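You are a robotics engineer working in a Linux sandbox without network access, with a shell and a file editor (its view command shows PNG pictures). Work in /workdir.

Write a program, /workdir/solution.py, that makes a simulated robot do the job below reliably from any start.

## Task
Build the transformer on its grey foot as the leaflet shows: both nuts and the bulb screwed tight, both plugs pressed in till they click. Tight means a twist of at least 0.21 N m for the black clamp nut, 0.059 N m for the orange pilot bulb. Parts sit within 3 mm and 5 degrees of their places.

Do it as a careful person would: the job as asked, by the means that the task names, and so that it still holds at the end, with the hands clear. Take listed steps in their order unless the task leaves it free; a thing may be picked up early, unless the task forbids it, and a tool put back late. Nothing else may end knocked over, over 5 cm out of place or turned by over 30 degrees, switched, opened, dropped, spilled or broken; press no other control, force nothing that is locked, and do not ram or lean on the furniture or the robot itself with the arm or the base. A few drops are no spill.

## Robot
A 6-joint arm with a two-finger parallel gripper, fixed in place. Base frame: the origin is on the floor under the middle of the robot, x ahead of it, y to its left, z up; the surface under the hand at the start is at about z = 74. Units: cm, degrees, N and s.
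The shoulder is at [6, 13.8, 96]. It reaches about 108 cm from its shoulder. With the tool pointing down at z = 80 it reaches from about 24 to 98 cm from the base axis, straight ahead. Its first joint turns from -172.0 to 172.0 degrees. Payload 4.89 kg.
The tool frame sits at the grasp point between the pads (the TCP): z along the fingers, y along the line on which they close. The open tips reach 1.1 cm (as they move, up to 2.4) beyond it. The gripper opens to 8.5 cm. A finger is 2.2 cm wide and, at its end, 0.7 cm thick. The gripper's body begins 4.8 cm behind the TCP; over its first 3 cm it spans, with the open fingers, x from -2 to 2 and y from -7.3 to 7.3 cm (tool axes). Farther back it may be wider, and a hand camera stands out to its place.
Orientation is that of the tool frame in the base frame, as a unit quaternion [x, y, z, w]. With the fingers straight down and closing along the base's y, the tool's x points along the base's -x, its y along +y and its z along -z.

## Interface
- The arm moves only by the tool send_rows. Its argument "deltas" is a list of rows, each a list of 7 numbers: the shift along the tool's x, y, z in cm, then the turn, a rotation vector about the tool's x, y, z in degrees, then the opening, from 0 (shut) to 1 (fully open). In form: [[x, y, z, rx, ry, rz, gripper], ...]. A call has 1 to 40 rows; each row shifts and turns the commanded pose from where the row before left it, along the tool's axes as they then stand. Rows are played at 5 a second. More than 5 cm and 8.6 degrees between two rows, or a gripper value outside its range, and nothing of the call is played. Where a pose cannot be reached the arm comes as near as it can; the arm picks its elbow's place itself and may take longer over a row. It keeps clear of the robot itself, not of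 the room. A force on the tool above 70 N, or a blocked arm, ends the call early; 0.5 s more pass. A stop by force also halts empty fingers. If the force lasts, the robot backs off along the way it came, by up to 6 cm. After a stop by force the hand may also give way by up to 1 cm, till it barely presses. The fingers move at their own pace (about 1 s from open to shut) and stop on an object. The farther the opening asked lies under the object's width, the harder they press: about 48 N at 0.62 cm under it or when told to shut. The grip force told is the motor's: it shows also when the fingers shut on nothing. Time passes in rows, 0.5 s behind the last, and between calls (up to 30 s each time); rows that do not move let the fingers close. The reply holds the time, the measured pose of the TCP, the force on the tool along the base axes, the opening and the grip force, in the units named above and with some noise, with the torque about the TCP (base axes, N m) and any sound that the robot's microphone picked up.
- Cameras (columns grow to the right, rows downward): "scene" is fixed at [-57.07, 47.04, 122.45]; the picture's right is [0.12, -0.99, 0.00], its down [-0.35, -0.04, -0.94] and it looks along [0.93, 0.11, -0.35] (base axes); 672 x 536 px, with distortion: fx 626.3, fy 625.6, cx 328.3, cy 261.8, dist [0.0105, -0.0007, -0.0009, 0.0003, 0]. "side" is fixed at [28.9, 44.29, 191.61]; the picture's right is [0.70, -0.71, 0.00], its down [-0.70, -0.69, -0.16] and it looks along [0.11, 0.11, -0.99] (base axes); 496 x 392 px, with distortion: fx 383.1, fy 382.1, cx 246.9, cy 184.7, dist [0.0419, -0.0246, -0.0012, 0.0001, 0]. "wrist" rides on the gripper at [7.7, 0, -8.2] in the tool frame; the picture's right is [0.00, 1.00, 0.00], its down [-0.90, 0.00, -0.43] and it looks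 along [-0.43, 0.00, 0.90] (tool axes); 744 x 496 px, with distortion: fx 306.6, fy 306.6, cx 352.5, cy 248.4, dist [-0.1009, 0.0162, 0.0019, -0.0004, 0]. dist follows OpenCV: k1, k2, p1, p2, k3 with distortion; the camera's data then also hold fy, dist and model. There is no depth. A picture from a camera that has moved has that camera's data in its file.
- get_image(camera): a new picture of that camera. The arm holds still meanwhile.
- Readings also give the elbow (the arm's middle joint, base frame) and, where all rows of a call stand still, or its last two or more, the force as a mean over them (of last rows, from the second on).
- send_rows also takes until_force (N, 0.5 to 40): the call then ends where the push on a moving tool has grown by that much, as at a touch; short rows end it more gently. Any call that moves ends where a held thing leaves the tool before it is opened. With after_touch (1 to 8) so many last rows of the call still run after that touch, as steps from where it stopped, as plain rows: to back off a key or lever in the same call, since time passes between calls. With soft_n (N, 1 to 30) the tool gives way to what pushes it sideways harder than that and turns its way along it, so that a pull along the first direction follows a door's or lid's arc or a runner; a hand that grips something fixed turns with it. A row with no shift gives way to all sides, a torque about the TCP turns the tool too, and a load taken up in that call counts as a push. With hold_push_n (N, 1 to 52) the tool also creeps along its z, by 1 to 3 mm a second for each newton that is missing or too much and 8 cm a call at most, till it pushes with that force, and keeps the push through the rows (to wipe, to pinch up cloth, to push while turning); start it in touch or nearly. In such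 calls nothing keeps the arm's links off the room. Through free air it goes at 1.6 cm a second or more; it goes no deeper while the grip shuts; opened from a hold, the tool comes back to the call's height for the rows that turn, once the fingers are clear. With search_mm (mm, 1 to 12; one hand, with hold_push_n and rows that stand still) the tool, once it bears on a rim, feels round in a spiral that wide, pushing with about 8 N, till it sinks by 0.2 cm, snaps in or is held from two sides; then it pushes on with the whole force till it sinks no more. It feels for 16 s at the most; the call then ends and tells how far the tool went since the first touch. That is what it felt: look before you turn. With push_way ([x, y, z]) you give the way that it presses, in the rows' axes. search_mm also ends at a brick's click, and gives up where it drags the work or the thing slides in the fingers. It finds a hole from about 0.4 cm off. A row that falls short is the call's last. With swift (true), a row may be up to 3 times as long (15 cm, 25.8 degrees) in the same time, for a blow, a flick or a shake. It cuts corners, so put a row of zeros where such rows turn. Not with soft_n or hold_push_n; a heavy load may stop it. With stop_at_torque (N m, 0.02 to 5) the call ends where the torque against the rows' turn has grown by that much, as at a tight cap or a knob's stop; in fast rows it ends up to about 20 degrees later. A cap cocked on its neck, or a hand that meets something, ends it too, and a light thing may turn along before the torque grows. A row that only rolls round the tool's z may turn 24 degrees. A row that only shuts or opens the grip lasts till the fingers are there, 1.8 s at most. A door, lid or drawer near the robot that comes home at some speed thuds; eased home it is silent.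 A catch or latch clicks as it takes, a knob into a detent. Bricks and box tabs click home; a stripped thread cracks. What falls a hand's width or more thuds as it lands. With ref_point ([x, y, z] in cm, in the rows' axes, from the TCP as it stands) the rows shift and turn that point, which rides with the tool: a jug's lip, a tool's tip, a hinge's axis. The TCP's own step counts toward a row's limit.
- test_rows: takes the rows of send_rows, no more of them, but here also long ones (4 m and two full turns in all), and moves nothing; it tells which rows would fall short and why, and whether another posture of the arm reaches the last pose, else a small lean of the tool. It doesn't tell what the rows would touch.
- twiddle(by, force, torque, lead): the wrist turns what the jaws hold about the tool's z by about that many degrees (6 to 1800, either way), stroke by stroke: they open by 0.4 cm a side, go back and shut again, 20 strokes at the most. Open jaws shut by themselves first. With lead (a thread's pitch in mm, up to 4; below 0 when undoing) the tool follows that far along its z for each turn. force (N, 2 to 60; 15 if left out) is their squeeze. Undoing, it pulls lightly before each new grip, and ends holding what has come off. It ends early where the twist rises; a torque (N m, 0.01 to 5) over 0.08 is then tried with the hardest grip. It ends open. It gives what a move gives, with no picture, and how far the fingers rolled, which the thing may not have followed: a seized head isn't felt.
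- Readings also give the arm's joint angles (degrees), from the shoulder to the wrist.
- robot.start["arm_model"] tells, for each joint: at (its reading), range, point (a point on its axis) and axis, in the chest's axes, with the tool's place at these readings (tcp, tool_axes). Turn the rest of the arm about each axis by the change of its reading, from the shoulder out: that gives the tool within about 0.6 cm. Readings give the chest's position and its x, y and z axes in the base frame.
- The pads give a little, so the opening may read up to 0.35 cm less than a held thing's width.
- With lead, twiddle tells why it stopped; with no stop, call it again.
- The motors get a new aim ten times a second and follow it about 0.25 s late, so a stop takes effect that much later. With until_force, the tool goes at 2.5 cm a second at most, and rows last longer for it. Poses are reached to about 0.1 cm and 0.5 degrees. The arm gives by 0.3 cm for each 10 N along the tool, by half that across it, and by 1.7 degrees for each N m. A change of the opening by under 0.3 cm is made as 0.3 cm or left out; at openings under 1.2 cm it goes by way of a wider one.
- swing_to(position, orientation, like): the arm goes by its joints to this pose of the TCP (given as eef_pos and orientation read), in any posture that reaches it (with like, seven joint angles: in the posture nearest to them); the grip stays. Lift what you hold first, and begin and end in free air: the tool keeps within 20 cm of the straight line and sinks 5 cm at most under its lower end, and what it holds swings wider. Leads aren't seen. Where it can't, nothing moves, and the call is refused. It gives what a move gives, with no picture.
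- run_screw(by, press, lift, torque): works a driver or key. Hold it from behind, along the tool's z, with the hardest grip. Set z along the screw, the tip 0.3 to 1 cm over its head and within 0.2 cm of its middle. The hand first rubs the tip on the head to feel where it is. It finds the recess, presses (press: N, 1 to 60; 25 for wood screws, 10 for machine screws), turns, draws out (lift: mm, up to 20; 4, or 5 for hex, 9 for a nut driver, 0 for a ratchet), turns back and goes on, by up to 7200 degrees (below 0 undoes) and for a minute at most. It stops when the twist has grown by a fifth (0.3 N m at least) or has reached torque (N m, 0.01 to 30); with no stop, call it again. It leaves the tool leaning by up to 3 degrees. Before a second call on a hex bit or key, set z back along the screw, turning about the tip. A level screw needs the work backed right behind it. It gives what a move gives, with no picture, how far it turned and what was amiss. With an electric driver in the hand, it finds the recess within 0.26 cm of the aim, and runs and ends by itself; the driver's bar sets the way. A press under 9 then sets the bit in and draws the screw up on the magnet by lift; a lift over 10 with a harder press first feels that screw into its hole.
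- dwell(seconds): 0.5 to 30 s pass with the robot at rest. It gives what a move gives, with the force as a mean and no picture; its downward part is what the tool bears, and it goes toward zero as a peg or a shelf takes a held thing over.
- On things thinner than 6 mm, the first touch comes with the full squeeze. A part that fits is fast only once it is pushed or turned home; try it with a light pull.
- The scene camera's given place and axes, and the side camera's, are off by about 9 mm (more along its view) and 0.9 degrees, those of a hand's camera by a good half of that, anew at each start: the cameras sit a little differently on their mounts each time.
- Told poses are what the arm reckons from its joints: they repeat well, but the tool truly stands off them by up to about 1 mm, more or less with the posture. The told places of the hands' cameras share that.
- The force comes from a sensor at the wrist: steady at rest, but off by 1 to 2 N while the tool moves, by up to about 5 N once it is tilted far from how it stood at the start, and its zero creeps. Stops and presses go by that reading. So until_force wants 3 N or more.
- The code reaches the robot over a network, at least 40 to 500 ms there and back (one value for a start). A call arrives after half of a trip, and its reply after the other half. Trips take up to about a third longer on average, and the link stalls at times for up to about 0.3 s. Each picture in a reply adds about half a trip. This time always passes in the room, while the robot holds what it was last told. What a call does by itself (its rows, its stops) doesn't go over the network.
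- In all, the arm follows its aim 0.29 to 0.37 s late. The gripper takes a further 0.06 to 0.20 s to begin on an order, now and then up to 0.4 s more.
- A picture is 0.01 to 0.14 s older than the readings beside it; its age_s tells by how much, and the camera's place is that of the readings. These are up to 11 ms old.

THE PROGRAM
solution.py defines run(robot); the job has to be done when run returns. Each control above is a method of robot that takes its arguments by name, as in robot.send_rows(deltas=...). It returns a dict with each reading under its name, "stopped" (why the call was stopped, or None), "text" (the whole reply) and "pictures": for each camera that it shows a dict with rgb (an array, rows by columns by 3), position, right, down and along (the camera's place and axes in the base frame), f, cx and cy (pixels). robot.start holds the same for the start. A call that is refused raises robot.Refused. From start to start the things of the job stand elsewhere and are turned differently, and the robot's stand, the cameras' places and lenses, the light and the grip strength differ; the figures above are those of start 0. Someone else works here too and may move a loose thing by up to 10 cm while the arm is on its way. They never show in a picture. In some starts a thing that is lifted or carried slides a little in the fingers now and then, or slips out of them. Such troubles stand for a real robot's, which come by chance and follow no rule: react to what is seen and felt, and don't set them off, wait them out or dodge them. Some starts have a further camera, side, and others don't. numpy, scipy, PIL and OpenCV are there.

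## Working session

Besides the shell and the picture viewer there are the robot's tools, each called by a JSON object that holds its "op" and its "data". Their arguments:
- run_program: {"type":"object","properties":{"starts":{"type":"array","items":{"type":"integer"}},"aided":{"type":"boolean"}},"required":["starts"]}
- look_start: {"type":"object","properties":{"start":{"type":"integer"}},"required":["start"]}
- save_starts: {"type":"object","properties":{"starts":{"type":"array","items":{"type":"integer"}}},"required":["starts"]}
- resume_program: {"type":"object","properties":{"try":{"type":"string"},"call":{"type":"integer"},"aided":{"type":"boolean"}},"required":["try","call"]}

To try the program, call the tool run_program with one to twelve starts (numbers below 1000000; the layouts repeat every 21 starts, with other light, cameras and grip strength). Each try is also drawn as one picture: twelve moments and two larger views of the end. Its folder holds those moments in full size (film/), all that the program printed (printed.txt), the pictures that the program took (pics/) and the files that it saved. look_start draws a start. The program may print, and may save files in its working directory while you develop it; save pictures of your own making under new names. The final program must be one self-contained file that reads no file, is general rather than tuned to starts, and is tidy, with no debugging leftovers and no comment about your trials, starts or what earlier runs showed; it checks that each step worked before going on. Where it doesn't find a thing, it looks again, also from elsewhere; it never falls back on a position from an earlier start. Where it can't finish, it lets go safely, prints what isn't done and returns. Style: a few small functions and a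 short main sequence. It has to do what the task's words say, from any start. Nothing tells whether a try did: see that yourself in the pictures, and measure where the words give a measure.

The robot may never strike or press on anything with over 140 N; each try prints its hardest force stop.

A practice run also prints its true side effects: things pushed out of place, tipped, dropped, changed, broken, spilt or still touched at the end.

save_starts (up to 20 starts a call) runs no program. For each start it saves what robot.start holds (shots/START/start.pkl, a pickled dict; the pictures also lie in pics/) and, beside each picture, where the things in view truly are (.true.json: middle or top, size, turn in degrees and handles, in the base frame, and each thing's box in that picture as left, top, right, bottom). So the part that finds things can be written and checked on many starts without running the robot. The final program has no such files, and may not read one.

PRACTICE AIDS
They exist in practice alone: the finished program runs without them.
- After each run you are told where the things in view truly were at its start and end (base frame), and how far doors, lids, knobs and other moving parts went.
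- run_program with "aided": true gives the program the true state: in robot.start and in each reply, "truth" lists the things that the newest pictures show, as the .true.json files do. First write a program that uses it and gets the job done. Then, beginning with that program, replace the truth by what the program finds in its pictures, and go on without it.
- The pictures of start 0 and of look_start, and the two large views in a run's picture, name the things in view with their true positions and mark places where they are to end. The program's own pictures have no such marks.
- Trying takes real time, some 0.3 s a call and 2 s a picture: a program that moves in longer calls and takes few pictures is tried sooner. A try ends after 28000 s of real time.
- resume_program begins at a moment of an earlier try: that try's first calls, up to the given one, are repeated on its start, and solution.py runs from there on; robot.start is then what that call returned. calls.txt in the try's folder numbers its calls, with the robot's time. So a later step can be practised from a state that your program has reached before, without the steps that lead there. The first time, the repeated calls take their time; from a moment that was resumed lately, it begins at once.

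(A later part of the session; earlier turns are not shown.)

```bash
cd /workdir && ls -la . src dev && wc -l src/*.py && cat solution.py && cat dev/cfg.py && cat dev/devrun.py
```

```text
.:
total 48
drwxr-xr-x  9 agent agent 4096 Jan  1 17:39 .
drwxr-xr-x 22 root  root  4096 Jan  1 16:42 ..
drwxr-xr-x  3 agent agent 4096 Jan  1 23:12 dev
drwxr-xr-x  2 agent agent 4096 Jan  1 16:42 pics
drwxr-xr-x 38 agent agent 4096 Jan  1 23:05 runs
drwxr-xr-x 29 agent agent 4096 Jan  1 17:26 shots
-rw-r--r--  1 agent agent   69 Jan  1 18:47 solution.py
drwxr-xr-x  3 agent agent 4096 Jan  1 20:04 src
drwxr-xr-x  3 agent agent 4096 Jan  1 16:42 start0
-rw-r--r--  1 agent agent  617 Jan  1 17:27 truth.py
drwxr-xr-x  2 agent agent 4096 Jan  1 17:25 v

dev:
total 308
drwxr-xr-x 3 agent agent  4096 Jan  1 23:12 .
drwxr-xr-x 9 agent agent  4096 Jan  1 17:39 ..
drwxr-xr-x 2 agent agent  4096 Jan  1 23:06 __pycache__
-rw-r--r-- 1 agent agent  1218 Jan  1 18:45 b_board.py
-rw-r--r-- 1 agent agent  1165 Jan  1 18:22 b_foot.py
-rw-r--r-- 1 agent agent  3185 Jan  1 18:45 b_parts.py
-rw-r--r-- 1 agent agent  2139 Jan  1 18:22 bundle.py
-rw-r--r-- 1 agent agent   563 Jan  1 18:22 calib.py
-rw-r--r-- 1 agent agent   622 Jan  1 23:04 cfg.py
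-rw-r--r-- 1 agent agent 19955 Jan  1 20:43 close.pkl
-rw-r--r-- 1 agent agent  2607 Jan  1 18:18 collect.py
-rw-r--r-- 1 agent agent  1766 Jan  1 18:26 colours.py
-rw-r--r-- 1 agent agent  1582 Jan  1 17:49 d_fit.py
-rw-r--r-- 1 agent agent  1770 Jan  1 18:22 data.py
-rw-r--r-- 1 agent agent  1486 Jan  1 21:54 devrun.py
-rw-r--r-- 1 agent agent  2094 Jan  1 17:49 dims.py
-rw-r--r-- 1 agent agent   430 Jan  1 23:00 ed.py
-rw-r--r-- 1 agent agent 19105 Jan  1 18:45 found.pkl
-rw-r--r-- 1 agent agent  1509 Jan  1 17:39 kin.py
-rwxr-xr-x 1 agent agent   284 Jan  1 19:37 lg.sh
-rw-r--r-- 1 agent agent  2930 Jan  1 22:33 logged.py
-rw-r--r-- 1 agent agent   613 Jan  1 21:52 look.py
-rw-r--r-- 1 agent agent   334 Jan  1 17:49 m1.py
-rw-r--r-- 1 agent agent   813 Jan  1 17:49 m2.pkl
-rw-r--r-- 1 agent agent  1090 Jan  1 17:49 m2.py
-rw-r--r-- 1 agent agent  3655 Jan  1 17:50 m3.pkl
-rw-r--r-- 1 agent agent  1342 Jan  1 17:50 m3.py
-rw-r--r-- 1 agent agent  3388 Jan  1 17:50 m4.pkl
-rw-r--r-- 1 agent agent  1758 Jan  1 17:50 m4.py
-rw-r--r-- 1 agent agent  1078 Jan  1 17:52 m5.py
-rw-r--r-- 1 agent agent   843 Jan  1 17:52 m6.py
-rw-r--r-- 1 agent agent   730 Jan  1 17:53 m7.py
-rw-r--r-- 1 agent agent  4194 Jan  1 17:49 measure.py
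-rw-r--r-- 1 agent agent  1020 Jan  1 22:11 mkworlds.py
-rw-r--r-- 1 agent agent 13306 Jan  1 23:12 old_f_world_drag.py.txt
-rw-r--r-- 1 agent agent  1415 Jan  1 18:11 plantest.py
-rw-r--r-- 1 agent agent   699 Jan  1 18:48 replay.py
-rw-r--r-- 1 agent agent   924 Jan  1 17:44 show.py
-rw-r--r-- 1 agent agent   735 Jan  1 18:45 show2.py
-rw-r--r-- 1 agent agent   601 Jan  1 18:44 show_close.py
-rw-r--r-- 1 agent agent   673 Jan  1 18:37 show_found.py
-rw-r--r-- 1 agent agent  2820 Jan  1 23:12 sim.py
-rw-r--r-- 1 agent agent  2550 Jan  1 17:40 simple.py
-rw-r--r-- 1 agent agent  1238 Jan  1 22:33 sum.py
-rw-r--r-- 1 agent agent   407 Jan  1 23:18 t.py
-rw-r--r-- 1 agent agent   370 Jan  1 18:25 t1.py
-rw-r--r-- 1 agent agent   743 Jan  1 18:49 t_big.py
-rw-r--r-- 1 agent agent   581 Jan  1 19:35 t_cal.py
-rw-r--r-- 1 agent agent  1315 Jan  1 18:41 t_close.py
-rw-r--r-- 1 agent agent   753 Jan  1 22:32 t_drag.py
-rw-r--r-- 1 agent agent  1115 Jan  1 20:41 t_held.py
-rw-r--r-- 1 agent agent  2018 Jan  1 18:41 t_parts.py
-rw-r--r-- 1 agent agent   897 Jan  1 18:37 t_votes.py
-rw-r--r-- 1 agent agent   833 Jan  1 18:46 t_wall.py
-rw-r--r-- 1 agent agent  1998 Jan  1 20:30 why.py
-rw-r--r-- 1 agent agent  1444 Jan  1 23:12 why2.py
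-rw-r--r-- 1 agent agent  1399 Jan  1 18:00 world.py
-rw-r--r-- 1 agent agent 27126 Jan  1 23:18 worlds.pkl

src:
total 108
drwxr-xr-x 3 agent agent  4096 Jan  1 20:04 .
drwxr-xr-x 9 agent agent  4096 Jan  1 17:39 ..
drwxr-xr-x 2 agent agent  4096 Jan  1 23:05 __pycache__
-rw-r--r-- 1 agent agent  2024 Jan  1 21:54 a_geometry.py
-rw-r--r-- 1 agent agent  7804 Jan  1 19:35 b_shapes.py
-rw-r--r-- 1 agent agent  6227 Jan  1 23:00 c_parts.py
-rw-r--r-- 1 agent agent  7140 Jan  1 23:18 d_fit.py
-rw-r--r-- 1 agent agent  5589 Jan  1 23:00 e_arm.py
-rw-r--r-- 1 agent agent 12303 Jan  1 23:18 f_world.py
-rw-r--r-- 1 agent agent 13596 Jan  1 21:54 g_find.py
-rw-r--r-- 1 agent agent  9950 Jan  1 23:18 h_cell.py
-rw-r--r-- 1 agent agent 15131 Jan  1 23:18 i_job.py
   87 src/a_geometry.py
  152 src/b_shapes.py
   99 src/c_parts.py
  134 src/d_fit.py
  118 src/e_arm.py
  224 src/f_world.py
  225 src/g_find.py
  188 src/h_cell.py
  325 src/i_job.py
 1552 total
import sys; sys.path.insert(0,'/workdir/dev')
from devrun import run
from i_job import *
import i_job
RESUME=('022_start2',274)
QUICK=True   # nuts are set on but not screwed
def job(cell,mark):
    if not cell.parts[0].built or not raised(cell.parts[-1]):
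        mark('park')
        persist(cell,park,cell.parts[-1],tries=2)
    for p in cell.parts:
        if p.built: continue
        mark(p.name)
        if not persist(cell,set_nut if QUICK and p.name=='nut' else mount,p,tries=3): print('! GAVE UP',p.name); break
def set_nut(cell,p):
    if not sits(cell,p,p.rise):
        place(cell,p,p.base)
        if not sits(cell,p,p.rise): raise Trouble('nut does not sit')
    p.built=True
import sys,traceback; sys.path.insert(0,'/workdir/dev')
from logged import *
from i_job import *
def state(cell): return dict(fix=cell.fix,poses=[(t.pose,t.built) for t in (cell.foot,*cell.parts,cell.leaflet,*cell.boards)],in_hand=cell.in_hand,held=cell.held and cell.parts.index(cell.held),opening=cell.arm.opening,mounts=cell.arm.mounts[:20],error=cell.arm.error)
def restore(cell,S):
    cell.fix=S['fix']; cell.gripped=cell.in_hand=S.get('in_hand'); cell.held=None if S.get('held') is None else cell.parts[S['held']]; cell.arm.opening=S.get('opening',8.5)
    cell.arm.mounts=list(S.get('mounts',[MOUNT]*20)); cell.arm.error=S.get('error',np.eye(4))
    for t,(p,b) in zip((cell.foot,*cell.parts,cell.leaflet,*cell.boards),S['poses']): t.pose,t.built=p,b
def run(robot):
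    import cfg
    robot=Logged(robot); cell=Cell(robot); states={}; t0=time.time()
    def mark(name): robot.tag=name; states[robot.n]=state(cell); print('==',name,robot.n,'t=%.0f'%(time.time()-t0))
    try:
        if robot.start['clock']>1:
            restore(cell,load(cfg.RESUME[0])['states'][cfg.RESUME[1]]); robot.n=cfg.RESUME[1]
        else: cell.survey(cell.find_furniture()); print('found',*(f'{p.name} {apply(p.pose,p.shape.middle).round(1) if p.pose is not None else None};' for p in (cell.foot,*cell.parts,cell.leaflet,*cell.boards)))
        cfg.job(cell,mark)
        mark('end')
    except Exception as e: traceback.print_exc(file=sys.stdout); print('!',repr(e))
    robot.save(states=states)
```

```bash
cd /workdir && cat src/a_geometry.py src/b_shapes.py src/c_parts.py
```

```text
import bisect
import heapq
import itertools
from contextlib import suppress
from dataclasses import dataclass
from functools import lru_cache

import cv2
import numpy as np
from scipy import ndimage
from scipy.optimize import least_squares
from scipy.sparse.csgraph import dijkstra
from scipy.spatial import ConvexHull, cKDTree
from scipy.spatial.transform import Rotation

# ---------------------------------------------------------------- geometry (cm, degrees, 4 x 4 poses)

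BENCH = 74.0
UP = np.array([0.0, 0.0, 1.0])
CHANCE = np.random.default_rng(1)


class Trouble(Exception):
    """A step did not work out."""


def unit(v):
    v = np.asarray(v, float)
    return v / np.maximum(np.linalg.norm(v, axis=-1, keepdims=True), 1e-9)


def dot(a, b):
    return (a * b).sum(-1, keepdims=True)


def pose(place=(0, 0, 0), axes=np.eye(3)):
    T = np.eye(4)
    T[:3, :3], T[:3, 3] = axes, place
    return T


def shift(x=0.0, y=0.0, z=0.0):
    return pose((x, y, z))


def turn(x=0.0, y=0.0, z=0.0):
    return pose(axes=cv2.Rodrigues(np.radians([x, y, z]))[0])


def inv(T):
    return np.linalg.inv(T)


def apply(T, points):
    return np.asarray(points) @ T[:3, :3].T + T[:3, 3]


def moved(T, by):
    """The pose T shifted along the base axes."""
    return pose(T[:3, 3] + by, T[:3, :3])


def turn_between(A, B):
    """Rotation vector from A to B, in A's axes."""
    return np.degrees(Rotation.from_matrix(A[:3, :3].T @ B[:3, :3]).as_rotvec())


def gap(A, B):
    """Distance and angle between two poses."""
    return np.linalg.norm(A[:3, 3] - B[:3, 3]), np.linalg.norm(turn_between(A, B))


def blend(A, B, share):
    return moved(A @ turn(*turn_between(A, B) * share), (B[:3, 3] - A[:3, 3]) * share)


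def heading(degrees):
    return np.array([np.cos(np.radians(degrees)), np.sin(np.radians(degrees)), 0.0])


def bearing(v):
    return np.degrees(np.arctan2(v[1], v[0]))


def slant(v):
    """Angle of a direction from straight up."""
    return np.degrees(np.arccos(np.clip(unit(v)[..., 2], -1, 1)))
from a_geometry import *

# ---------------------------------------------------------------- shapes: unions of convex solids


def block(x, y, z, bevel=0.0):
    """Corners of a box; each extent is a half width or a (from, to) pair."""
    spans = np.array([(-e, e) if np.isscalar(e) else e for e in (x, y, z)], float)
    signs = np.array(list(itertools.product((-1, 1), repeat=3)))
    inner = spans.mean(1) + signs * (np.ptp(spans, axis=1) / 2 - bevel)
    if not bevel:
        return inner
    ways = unit([w for w in itertools.product((0, 1), repeat=3) if any(w)])
    return (inner[:, None] + bevel * signs[:, None] * ways).reshape(-1, 3)


def ring(radius, z, x=0.0, y=0.0, sides=16):
    return np.array([radius * heading((i + 0.5) * 360 / sides) + (x, y, z) for i in range(sides)])


def lathe(*profile, **where):
    """Corners of a round solid from (radius, z) pairs."""
    return np.vstack([ring(radius, z, **where) for radius, z in profile])


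def frame(outer, hole, z):
    """Four boxes around a rectangular hole; outer and hole are (x from, x to, y from, y to)."""
    (a, b, c, d), (e, f, g, h) = outer, hole
    return [block((a, b), (c, g), z), block((a, b), (h, d), z), block((a, e), (g, h), z), block((f, b), (g, h), z)]


def spaced(a, b, step):
    count = max(1, round(np.linalg.norm(b - a) / step))
    return a + (b - a) * ((np.arange(count) + 0.5) / count)[:, None]


class Body:
    """Convex solids, for tests of depth and of sight."""

    def __init__(self, solids):
        self.hulls = [ConvexHull(corners) for corners in solids]
        planes = [np.unique(hull.equations.round(5), axis=0) for hull in self.hulls]
        self.first = np.cumsum([0] + [len(p) for p in planes[:-1]])
        self.planes = np.vstack(planes).astype(np.float32)
        self.corners = np.vstack([hull.points[hull.vertices] for hull in self.hulls])
        self.middle = (self.corners.min(0) + self.corners.max(0)) / 2
        self.half = np.ptp(self.corners, axis=0) / 2
        self.radius = np.linalg.norm(self.corners - self.middle, axis=1).max()

    def heights(self, points):
        return points.astype(np.float32) @ self.planes[:, :3].T + self.planes[:, 3]

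    def distance(self, points):
        """Roughly how far each point lies outside (below 0: inside)."""
        return np.maximum.reduceat(self.heights(points), self.first, axis=-1).min(-1)

    def hides(self, points, eye, grown=-0.01):
        """Whether the body stands between each point and the eye."""
        start, end = self.heights(points) - grown, self.heights(eye) - grown
        crossing = start / np.where(start == end, 1e-9, start - end)
        enter = np.maximum.reduceat(np.where(start > 0, np.where(end > 0, 2, crossing), 0), self.first, axis=1)
        leave = np.minimum.reduceat(np.where((end > 0) & (start <= 0), crossing, 1), self.first, axis=1)
        return (enter < leave).any(1)


class Shape(Body):
    """A body with what a camera sees of it: points on its edges and coloured points on its skin."""

    def __init__(self, solids, rims=(), step=0.25, crease=53):
        super().__init__([corners for _, corners in solids])
        edges = [e for hull in self.hulls for e in self.hull_edges(hull, step)]
        edges = np.array(edges)
        edges = [*edges[self.exposed(edges)]]
        for corners, normal in rims:
            for a, b in zip(corners, np.roll(corners, 1, axis=0)):
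                edges += [(p, unit(b - a), normal, normal) for p in spaced(a, b, step)]
        self.edge, self.along, self.left, self.right = np.array(edges, float).transpose(1, 0, 2)
        bend = (self.left * self.right).sum(1)
        self.sharp = (bend < np.cos(np.radians(crease))) | (bend > 0.9999)
        skin = [(p, normal, colour) for hull, (colour, _) in zip(self.hulls, solids)
                for p, normal in self.hull_skin(hull, 2 * step)]
        points, normals, colours = map(np.array, zip(*skin))
        outside = self.distance(points + 0.05 * normals) > 0
        self.skin, self.normal, self.colour = points[outside], normals[outside], colours[outside]

    @staticmethod
    def hull_edges(hull, step):
        for i, others in enumerate(hull.neighbors):
            for k, j in enumerate(others):
                left, right = hull.equations[[i, j], :3]
                if i < j and left @ right < 0.9998:
                    a, b = hull.points[np.delete(hull.simplices[i], k)]
                    if np.linalg.norm(b - a) > 0.4 * step:
                        yield from ((p, unit(b - a), left, right) for p in spaced(a, b, step))

    @staticmethod
    def hull_skin(hull, step):
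        triangles = hull.points[hull.simplices]
        areas = np.linalg.norm(np.cross(*(triangles[:, 1:] - triangles[:, :1]).transpose(1, 0, 2)), axis=1) / 2
        count = int(hull.area / step ** 2) + 1
        which = np.searchsorted(np.cumsum(areas), (np.arange(count) + 0.5) / count * areas.sum())
        u, v = (np.arange(count) * [[0.7548777], [0.5698403]] + 0.3) % 1
        shares = np.array([1 - np.sqrt(u), np.sqrt(u) * (1 - v), np.sqrt(u) * v]).T
        return zip((triangles[which] * shares[..., None]).sum(1), hull.equations[which, :3])

    def exposed(self, edges):
        """Leaves out edges that are buried or that only seam two flush solids."""
        points, along, left, _ = edges.transpose(1, 0, 2)
        probes = [points + 0.03 * (c * left + s * np.cross(along, left))
                  for c, s, _ in map(heading, np.arange(2.5, 360, 5))]
        inside = sum(self.distance(p) < 0 for p in probes)
        return (inside != 36) & (inside < 70)

    def outline(self, eye):
        """Indices of the edge points that show from the eye, given in the shape's axes."""
        sight = unit(eye - self.edge)
        left, right = (sight * self.left).sum(1), (sight * self.right).sum(1)
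        facing = np.where(self.sharp, np.maximum(left, right) > 0.1, left * right < 0)
        chosen = np.flatnonzero(facing)
        return chosen[~self.hides(self.edge[chosen] + 0.03 * unit(self.left + self.right)[chosen], eye)]

    def face(self, eye):
        """Indices of the skin points that show from the eye."""
        chosen = np.flatnonzero((unit(eye - self.skin) * self.normal).sum(1) > 0.2)
        return chosen[~self.hides(self.skin[chosen] + 0.03 * self.normal[chosen], eye)]


def finger_drop(width):
    """How much farther than when open the finger tips reach at this opening."""
    return np.sqrt(5.715 ** 2 - (width / 2 - 0.49) ** 2) - 4.304


def hand_solids(width):
    """The gripper and its camera in the tool's axes; the first two solids are the finger tips."""
    y, z = width / 2, finger_drop(width) * 0.94
    swing = np.radians(41.1) - np.arcsin((y - 0.49) / 5.715)
    knuckle = (3.06 + 3.18 * np.cos(swing - 0.13), -8.34 + 3.18 * np.sin(swing - 0.13))

    def link(half, *joints):
        return np.array([(x, a + 0.62 * c, b + 0.62 * s) for a, b in joints for x in (-half, half)
                         for c, s, _ in map(heading, range(0, 360, 60))])

    finger = [np.vstack([block(1.1, (y, y + 0.72), (z - 2.65, z + 1.1)), block(0.8, (y, y + 1.3), (z - 2.65, z - 1.4))]),
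              link(1.35, (y + 0.8, z - 3.2), (y + 2.5, z - 4.04)),
              link(1.95, (1.27, -7.69), (y + 0.8, z - 3.38)),
              link(1.35, (y + 2.5, z - 4.04), knuckle, (3.06, -8.34))]
    camera = apply(shift(7.7, 0, -8.2) @ turn(y=-25.5), block(1.5, 1.5, (-3.2, -0.2)))
    return [*(solid * (1, side, 1) for solid in finger for side in (1, -1)),
            np.vstack([block(2.0, 2.2, (-7.8, -4.8)), block(2.0, 3.7, (-8.5, -7.0))]),
            np.vstack([block(2.0, 3.7, (-8.5, -7.4)), lathe((3.9, -9.6), (3.9, -20), sides=12)]),
            block((-5.9, -3), 1.8, (-12.3, -8.0)),
            np.vstack([camera, block((3, 4), 0.7, (-13, -11.5))])]
from b_shapes import *

# ---------------------------------------------------------------- the kit

X, Y = np.eye(3)[:2]
POST, SLOT = 8.2, 1.0
STANDS = (-7.5, -11.5), (0.5, -11.5), (7.5, -6)


@dataclass(eq=False)
class Thing:
    name: str
    shape: Shape
    twins: tuple = (np.eye(4),)     # turns that leave it looking the same
    rests: tuple = (UP,)            # its directions that may point up when it lies loose, the usual one first
    grips: tuple = ()               # (point, closing direction, width)
    base: "Thing" = None            # what it is built onto
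    seat: np.ndarray = None         # its pose on the base
    entry: float = 0.0              # how far it slides down into the seat
    lean: float = 25.0              # how far the hand may lean at the seat
    rise: float = 0.0               # how far over its seat it stands before it is pressed or screwed home
    torque: float = 0.0             # N m at which it counts as tight
    squeeze: float = 9.0            # how far under its width the fingers are told to go
    stands: tuple = ()              # its poses in the wooden stands of the right board
    pose: np.ndarray = None
    built: bool = False
    failures: int = 0


def spins(count, flip=False):
    return tuple(turn(z=i * 360 / count) @ turn(x=x) for x in (0, 180)[:1 + flip] for i in range(count))


def foot_shape():
    walls = frame((-6, 6, -5.4, 3.6), (-4.53, 4.53, SLOT - 1.03, SLOT + 1.03), (1.8, 3.75))
    posts = [lathe(*profile, x=x, y=SLOT) for x in (-POST, POST)
             for profile in (((0.8, 1.8), (0.8, 12.2)), ((0.4, 12.2), (0.4, 14.48), (0.28, 14.6)))]
    return Shape([("grey", s) for s in (block(11, 6.5, (0, 1.8), 0.4), *walls)] + [("iron", s) for s in posts], step=0.4)


def core_shape():
    leg = np.vstack([block((2.5, 4.5), 1, (2, 7.6)), block((2.66, 4.34), 0.84, (2, 7.8))])
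    return Shape([("iron", s) for s in (block(4.5, 1, (0, 2)), leg, leg * (-1, 1, 1))], crease=35)


def coil_shape(colour):
    layers = (colour, 2.3, (0, 0.44)), ("copper", 2.19, (0.44, 4.76)), (colour, 2.3, (4.76, 5.2))
    solids = [(c, s) for c, half, z in layers for s in frame((-half, half) * 2, (-1.05, 1.05) * 2, z)]
    return Shape(solids + [(colour, block(2.3, (-6.2, -2.3), (0, 1.8)))],
                 rims=[(ring(0.19, 1.8, x, -5, sides=10), UP) for x in (-0.95, 0.95)])


def plug_shape(colour, *more, rims=()):
    pins = [("steel", lathe((0.19, 0), (0.19, -1.1), (0.09, -1.4), x=x, sides=12)) for x in (-0.95, 0.95)]
    return Shape([(colour, block(1.8, 0.91, (0, 1.81), 0.17)), *pins, *more], rims, step=0.15)


def make_kit():
    """The foot and its parts in the order of the leaflet."""
    foot = Thing("foot", foot_shape(), built=True)
    core = Thing("core", core_shape(), spins(2), (UP, Y, X), [((3.5, 0, 6.6), Y, 2), ((3.5, 0, 6.2), X, 2), ((0, 0, 1), Y, 2)],
                 foot, shift(0, SLOT, 1.8), 1.9)
    blue, red = (Thing(colour + " coil", coil_shape(colour), rests=(UP, X, -X, -Y, -UP), base=core, seat=shift(x, 0, 2), entry=5.8,
                       grips=[((0, 0, 3.8), X, 4.6), ((0, 0, 3.8), Y, 4.6), ((0, 0, 1.4), X, 4.6)])
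                 for colour, x in (("blue", -3.5), ("red", 3.5)))
    yoke = Thing("yoke", Shape([("iron", block(4.5, 1, 1))]), [t @ turn(x=x) for t in spins(2, True) for x in (0, 90)],
                 (UP, X), [((0, 0, 0), Y, 2)], core, shift(z=8.8))
    lips = [block(1.79, (1.07, 1.59), (0.05, 0.8)) * (1, side, 1) for side in (-1, 1)]
    saddle = Thing("saddle", Shape([("black", s) for s in (block(1.79, 1.59, (0.8, 1.33)), *lips)], step=0.2), spins(2),
                   (UP, X, Y, -UP), [((0, 0, 0.7), Y, 3.2), ((0, 0, 0.7), X, 3.6)], yoke, shift(z=0.2), 0.8)
    holes = [(ring(0.42, 0.5 * side, x), side * UP) for x in (-POST, POST) for side in (-1, 1)]
    bar = Thing("bar", Shape([("steel", block(9.7, 1.21, 0.5))], holes, step=0.3), spins(2, True), (UP, Y),
                [((0, 0, 0), Y, 2.4)], foot, shift(0, SLOT, 12.7), 2.4)
    knob = Shape([("black", lathe((1.5, -0.45), (1.5, 0.8), sides=12)), ("black", lathe((0.9, -0.8), (0.9, -0.45)))],
                 [(ring(0.41, 0.8 * side), side * UP) for side in (-1, 1)], step=0.2)
    nuts = [Thing("nut", knob, spins(12), (UP, X, -UP), [((0, 0, 0), Y, 2.9), ((0, 0, 0), heading(75), 3)],
                  foot, shift(x, SLOT, 14), 1.4, 40, rise=0.68, torque=0.21)
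            for x in (-POST, POST)]
    socket = plug_shape("white", ("brass", lathe((0.8, 1.8), (0.8, 2.8))), rims=[(ring(0.5, 2.8), UP)])
    plug, holder = (Thing(name, shape, spins(2), (Y, X, -UP), [((0, 0, 0.9), X, 3.6), ((0, 0, 0.9), Y, 1.8)],
                          coil, shift(0, -5, 1.8), 1.4, 62, rise=0.58, stands=[shift(*at, 2.5) for at in STANDS[:2]])
                    for name, shape, coil in (("plug", plug_shape("yellow"), blue), ("holder", socket, red)))
    glass = lathe((0.5, 1.25), (0.92, 1.72), (0.92, 2.72), (0.67, 3.3), (0.27, 3.55))
    bulb = Thing("bulb", Shape([("steel", lathe((0.37, 0.02), (0.45, 0.14), (0.45, 1.25))), ("orange", glass)], step=0.15),
                 spins(24), (X,), [*(((0, 0, z), Y, 1.84) for z in (2.2, 2.6, 1.75)), ((0, 0, 1.775), UP, 3.55)],
                 holder, shift(z=1.8), 1.2, 62, rise=0.5, torque=0.059, squeeze=0.3, stands=[shift(*STANDS[2], 0.9)])
    return foot, [core, blue, red, yoke, saddle, bar, *nuts, plug, holder, bulb]


def make_furniture():
    """The leaflet and the two boards with what is fixed on them."""
    sheet = np.array([(x, y, z) for x in (-21, 21) for y, z in ((-9.65, 0), (4.4, 26.5), (4.8, 26.2), (-9.2, 0))])
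    plank = block(12.5, 16, (0, 0.9))
    rests = [block((x - 0.3, x + 0.3), (10, 14), (0.9, 1.7)) for x in (-5.4, 5.4)]
    stands = [block((x - w, x + w), (y - 1.1, y + 1.1), (0.9, top)) for (x, y), w, top in zip(STANDS, (2, 2, 1.1), (2.5, 2.5, 2))]
    holes = [ring(0.26, 2.5, x + side, y, sides=10) for x, y in STANDS[:2] for side in (-0.95, 0.95)] + [ring(0.5, 2, *STANDS[2])]
    return [Thing("leaflet", Shape([("paper", sheet)], step=1)),
            Thing("board", Shape([("wood", s) for s in (plank, *rests)], step=0.6)),
            Thing("board", Shape([("wood", s) for s in (plank, *stands)], [(hole, UP) for hole in holes], step=0.4))]
```

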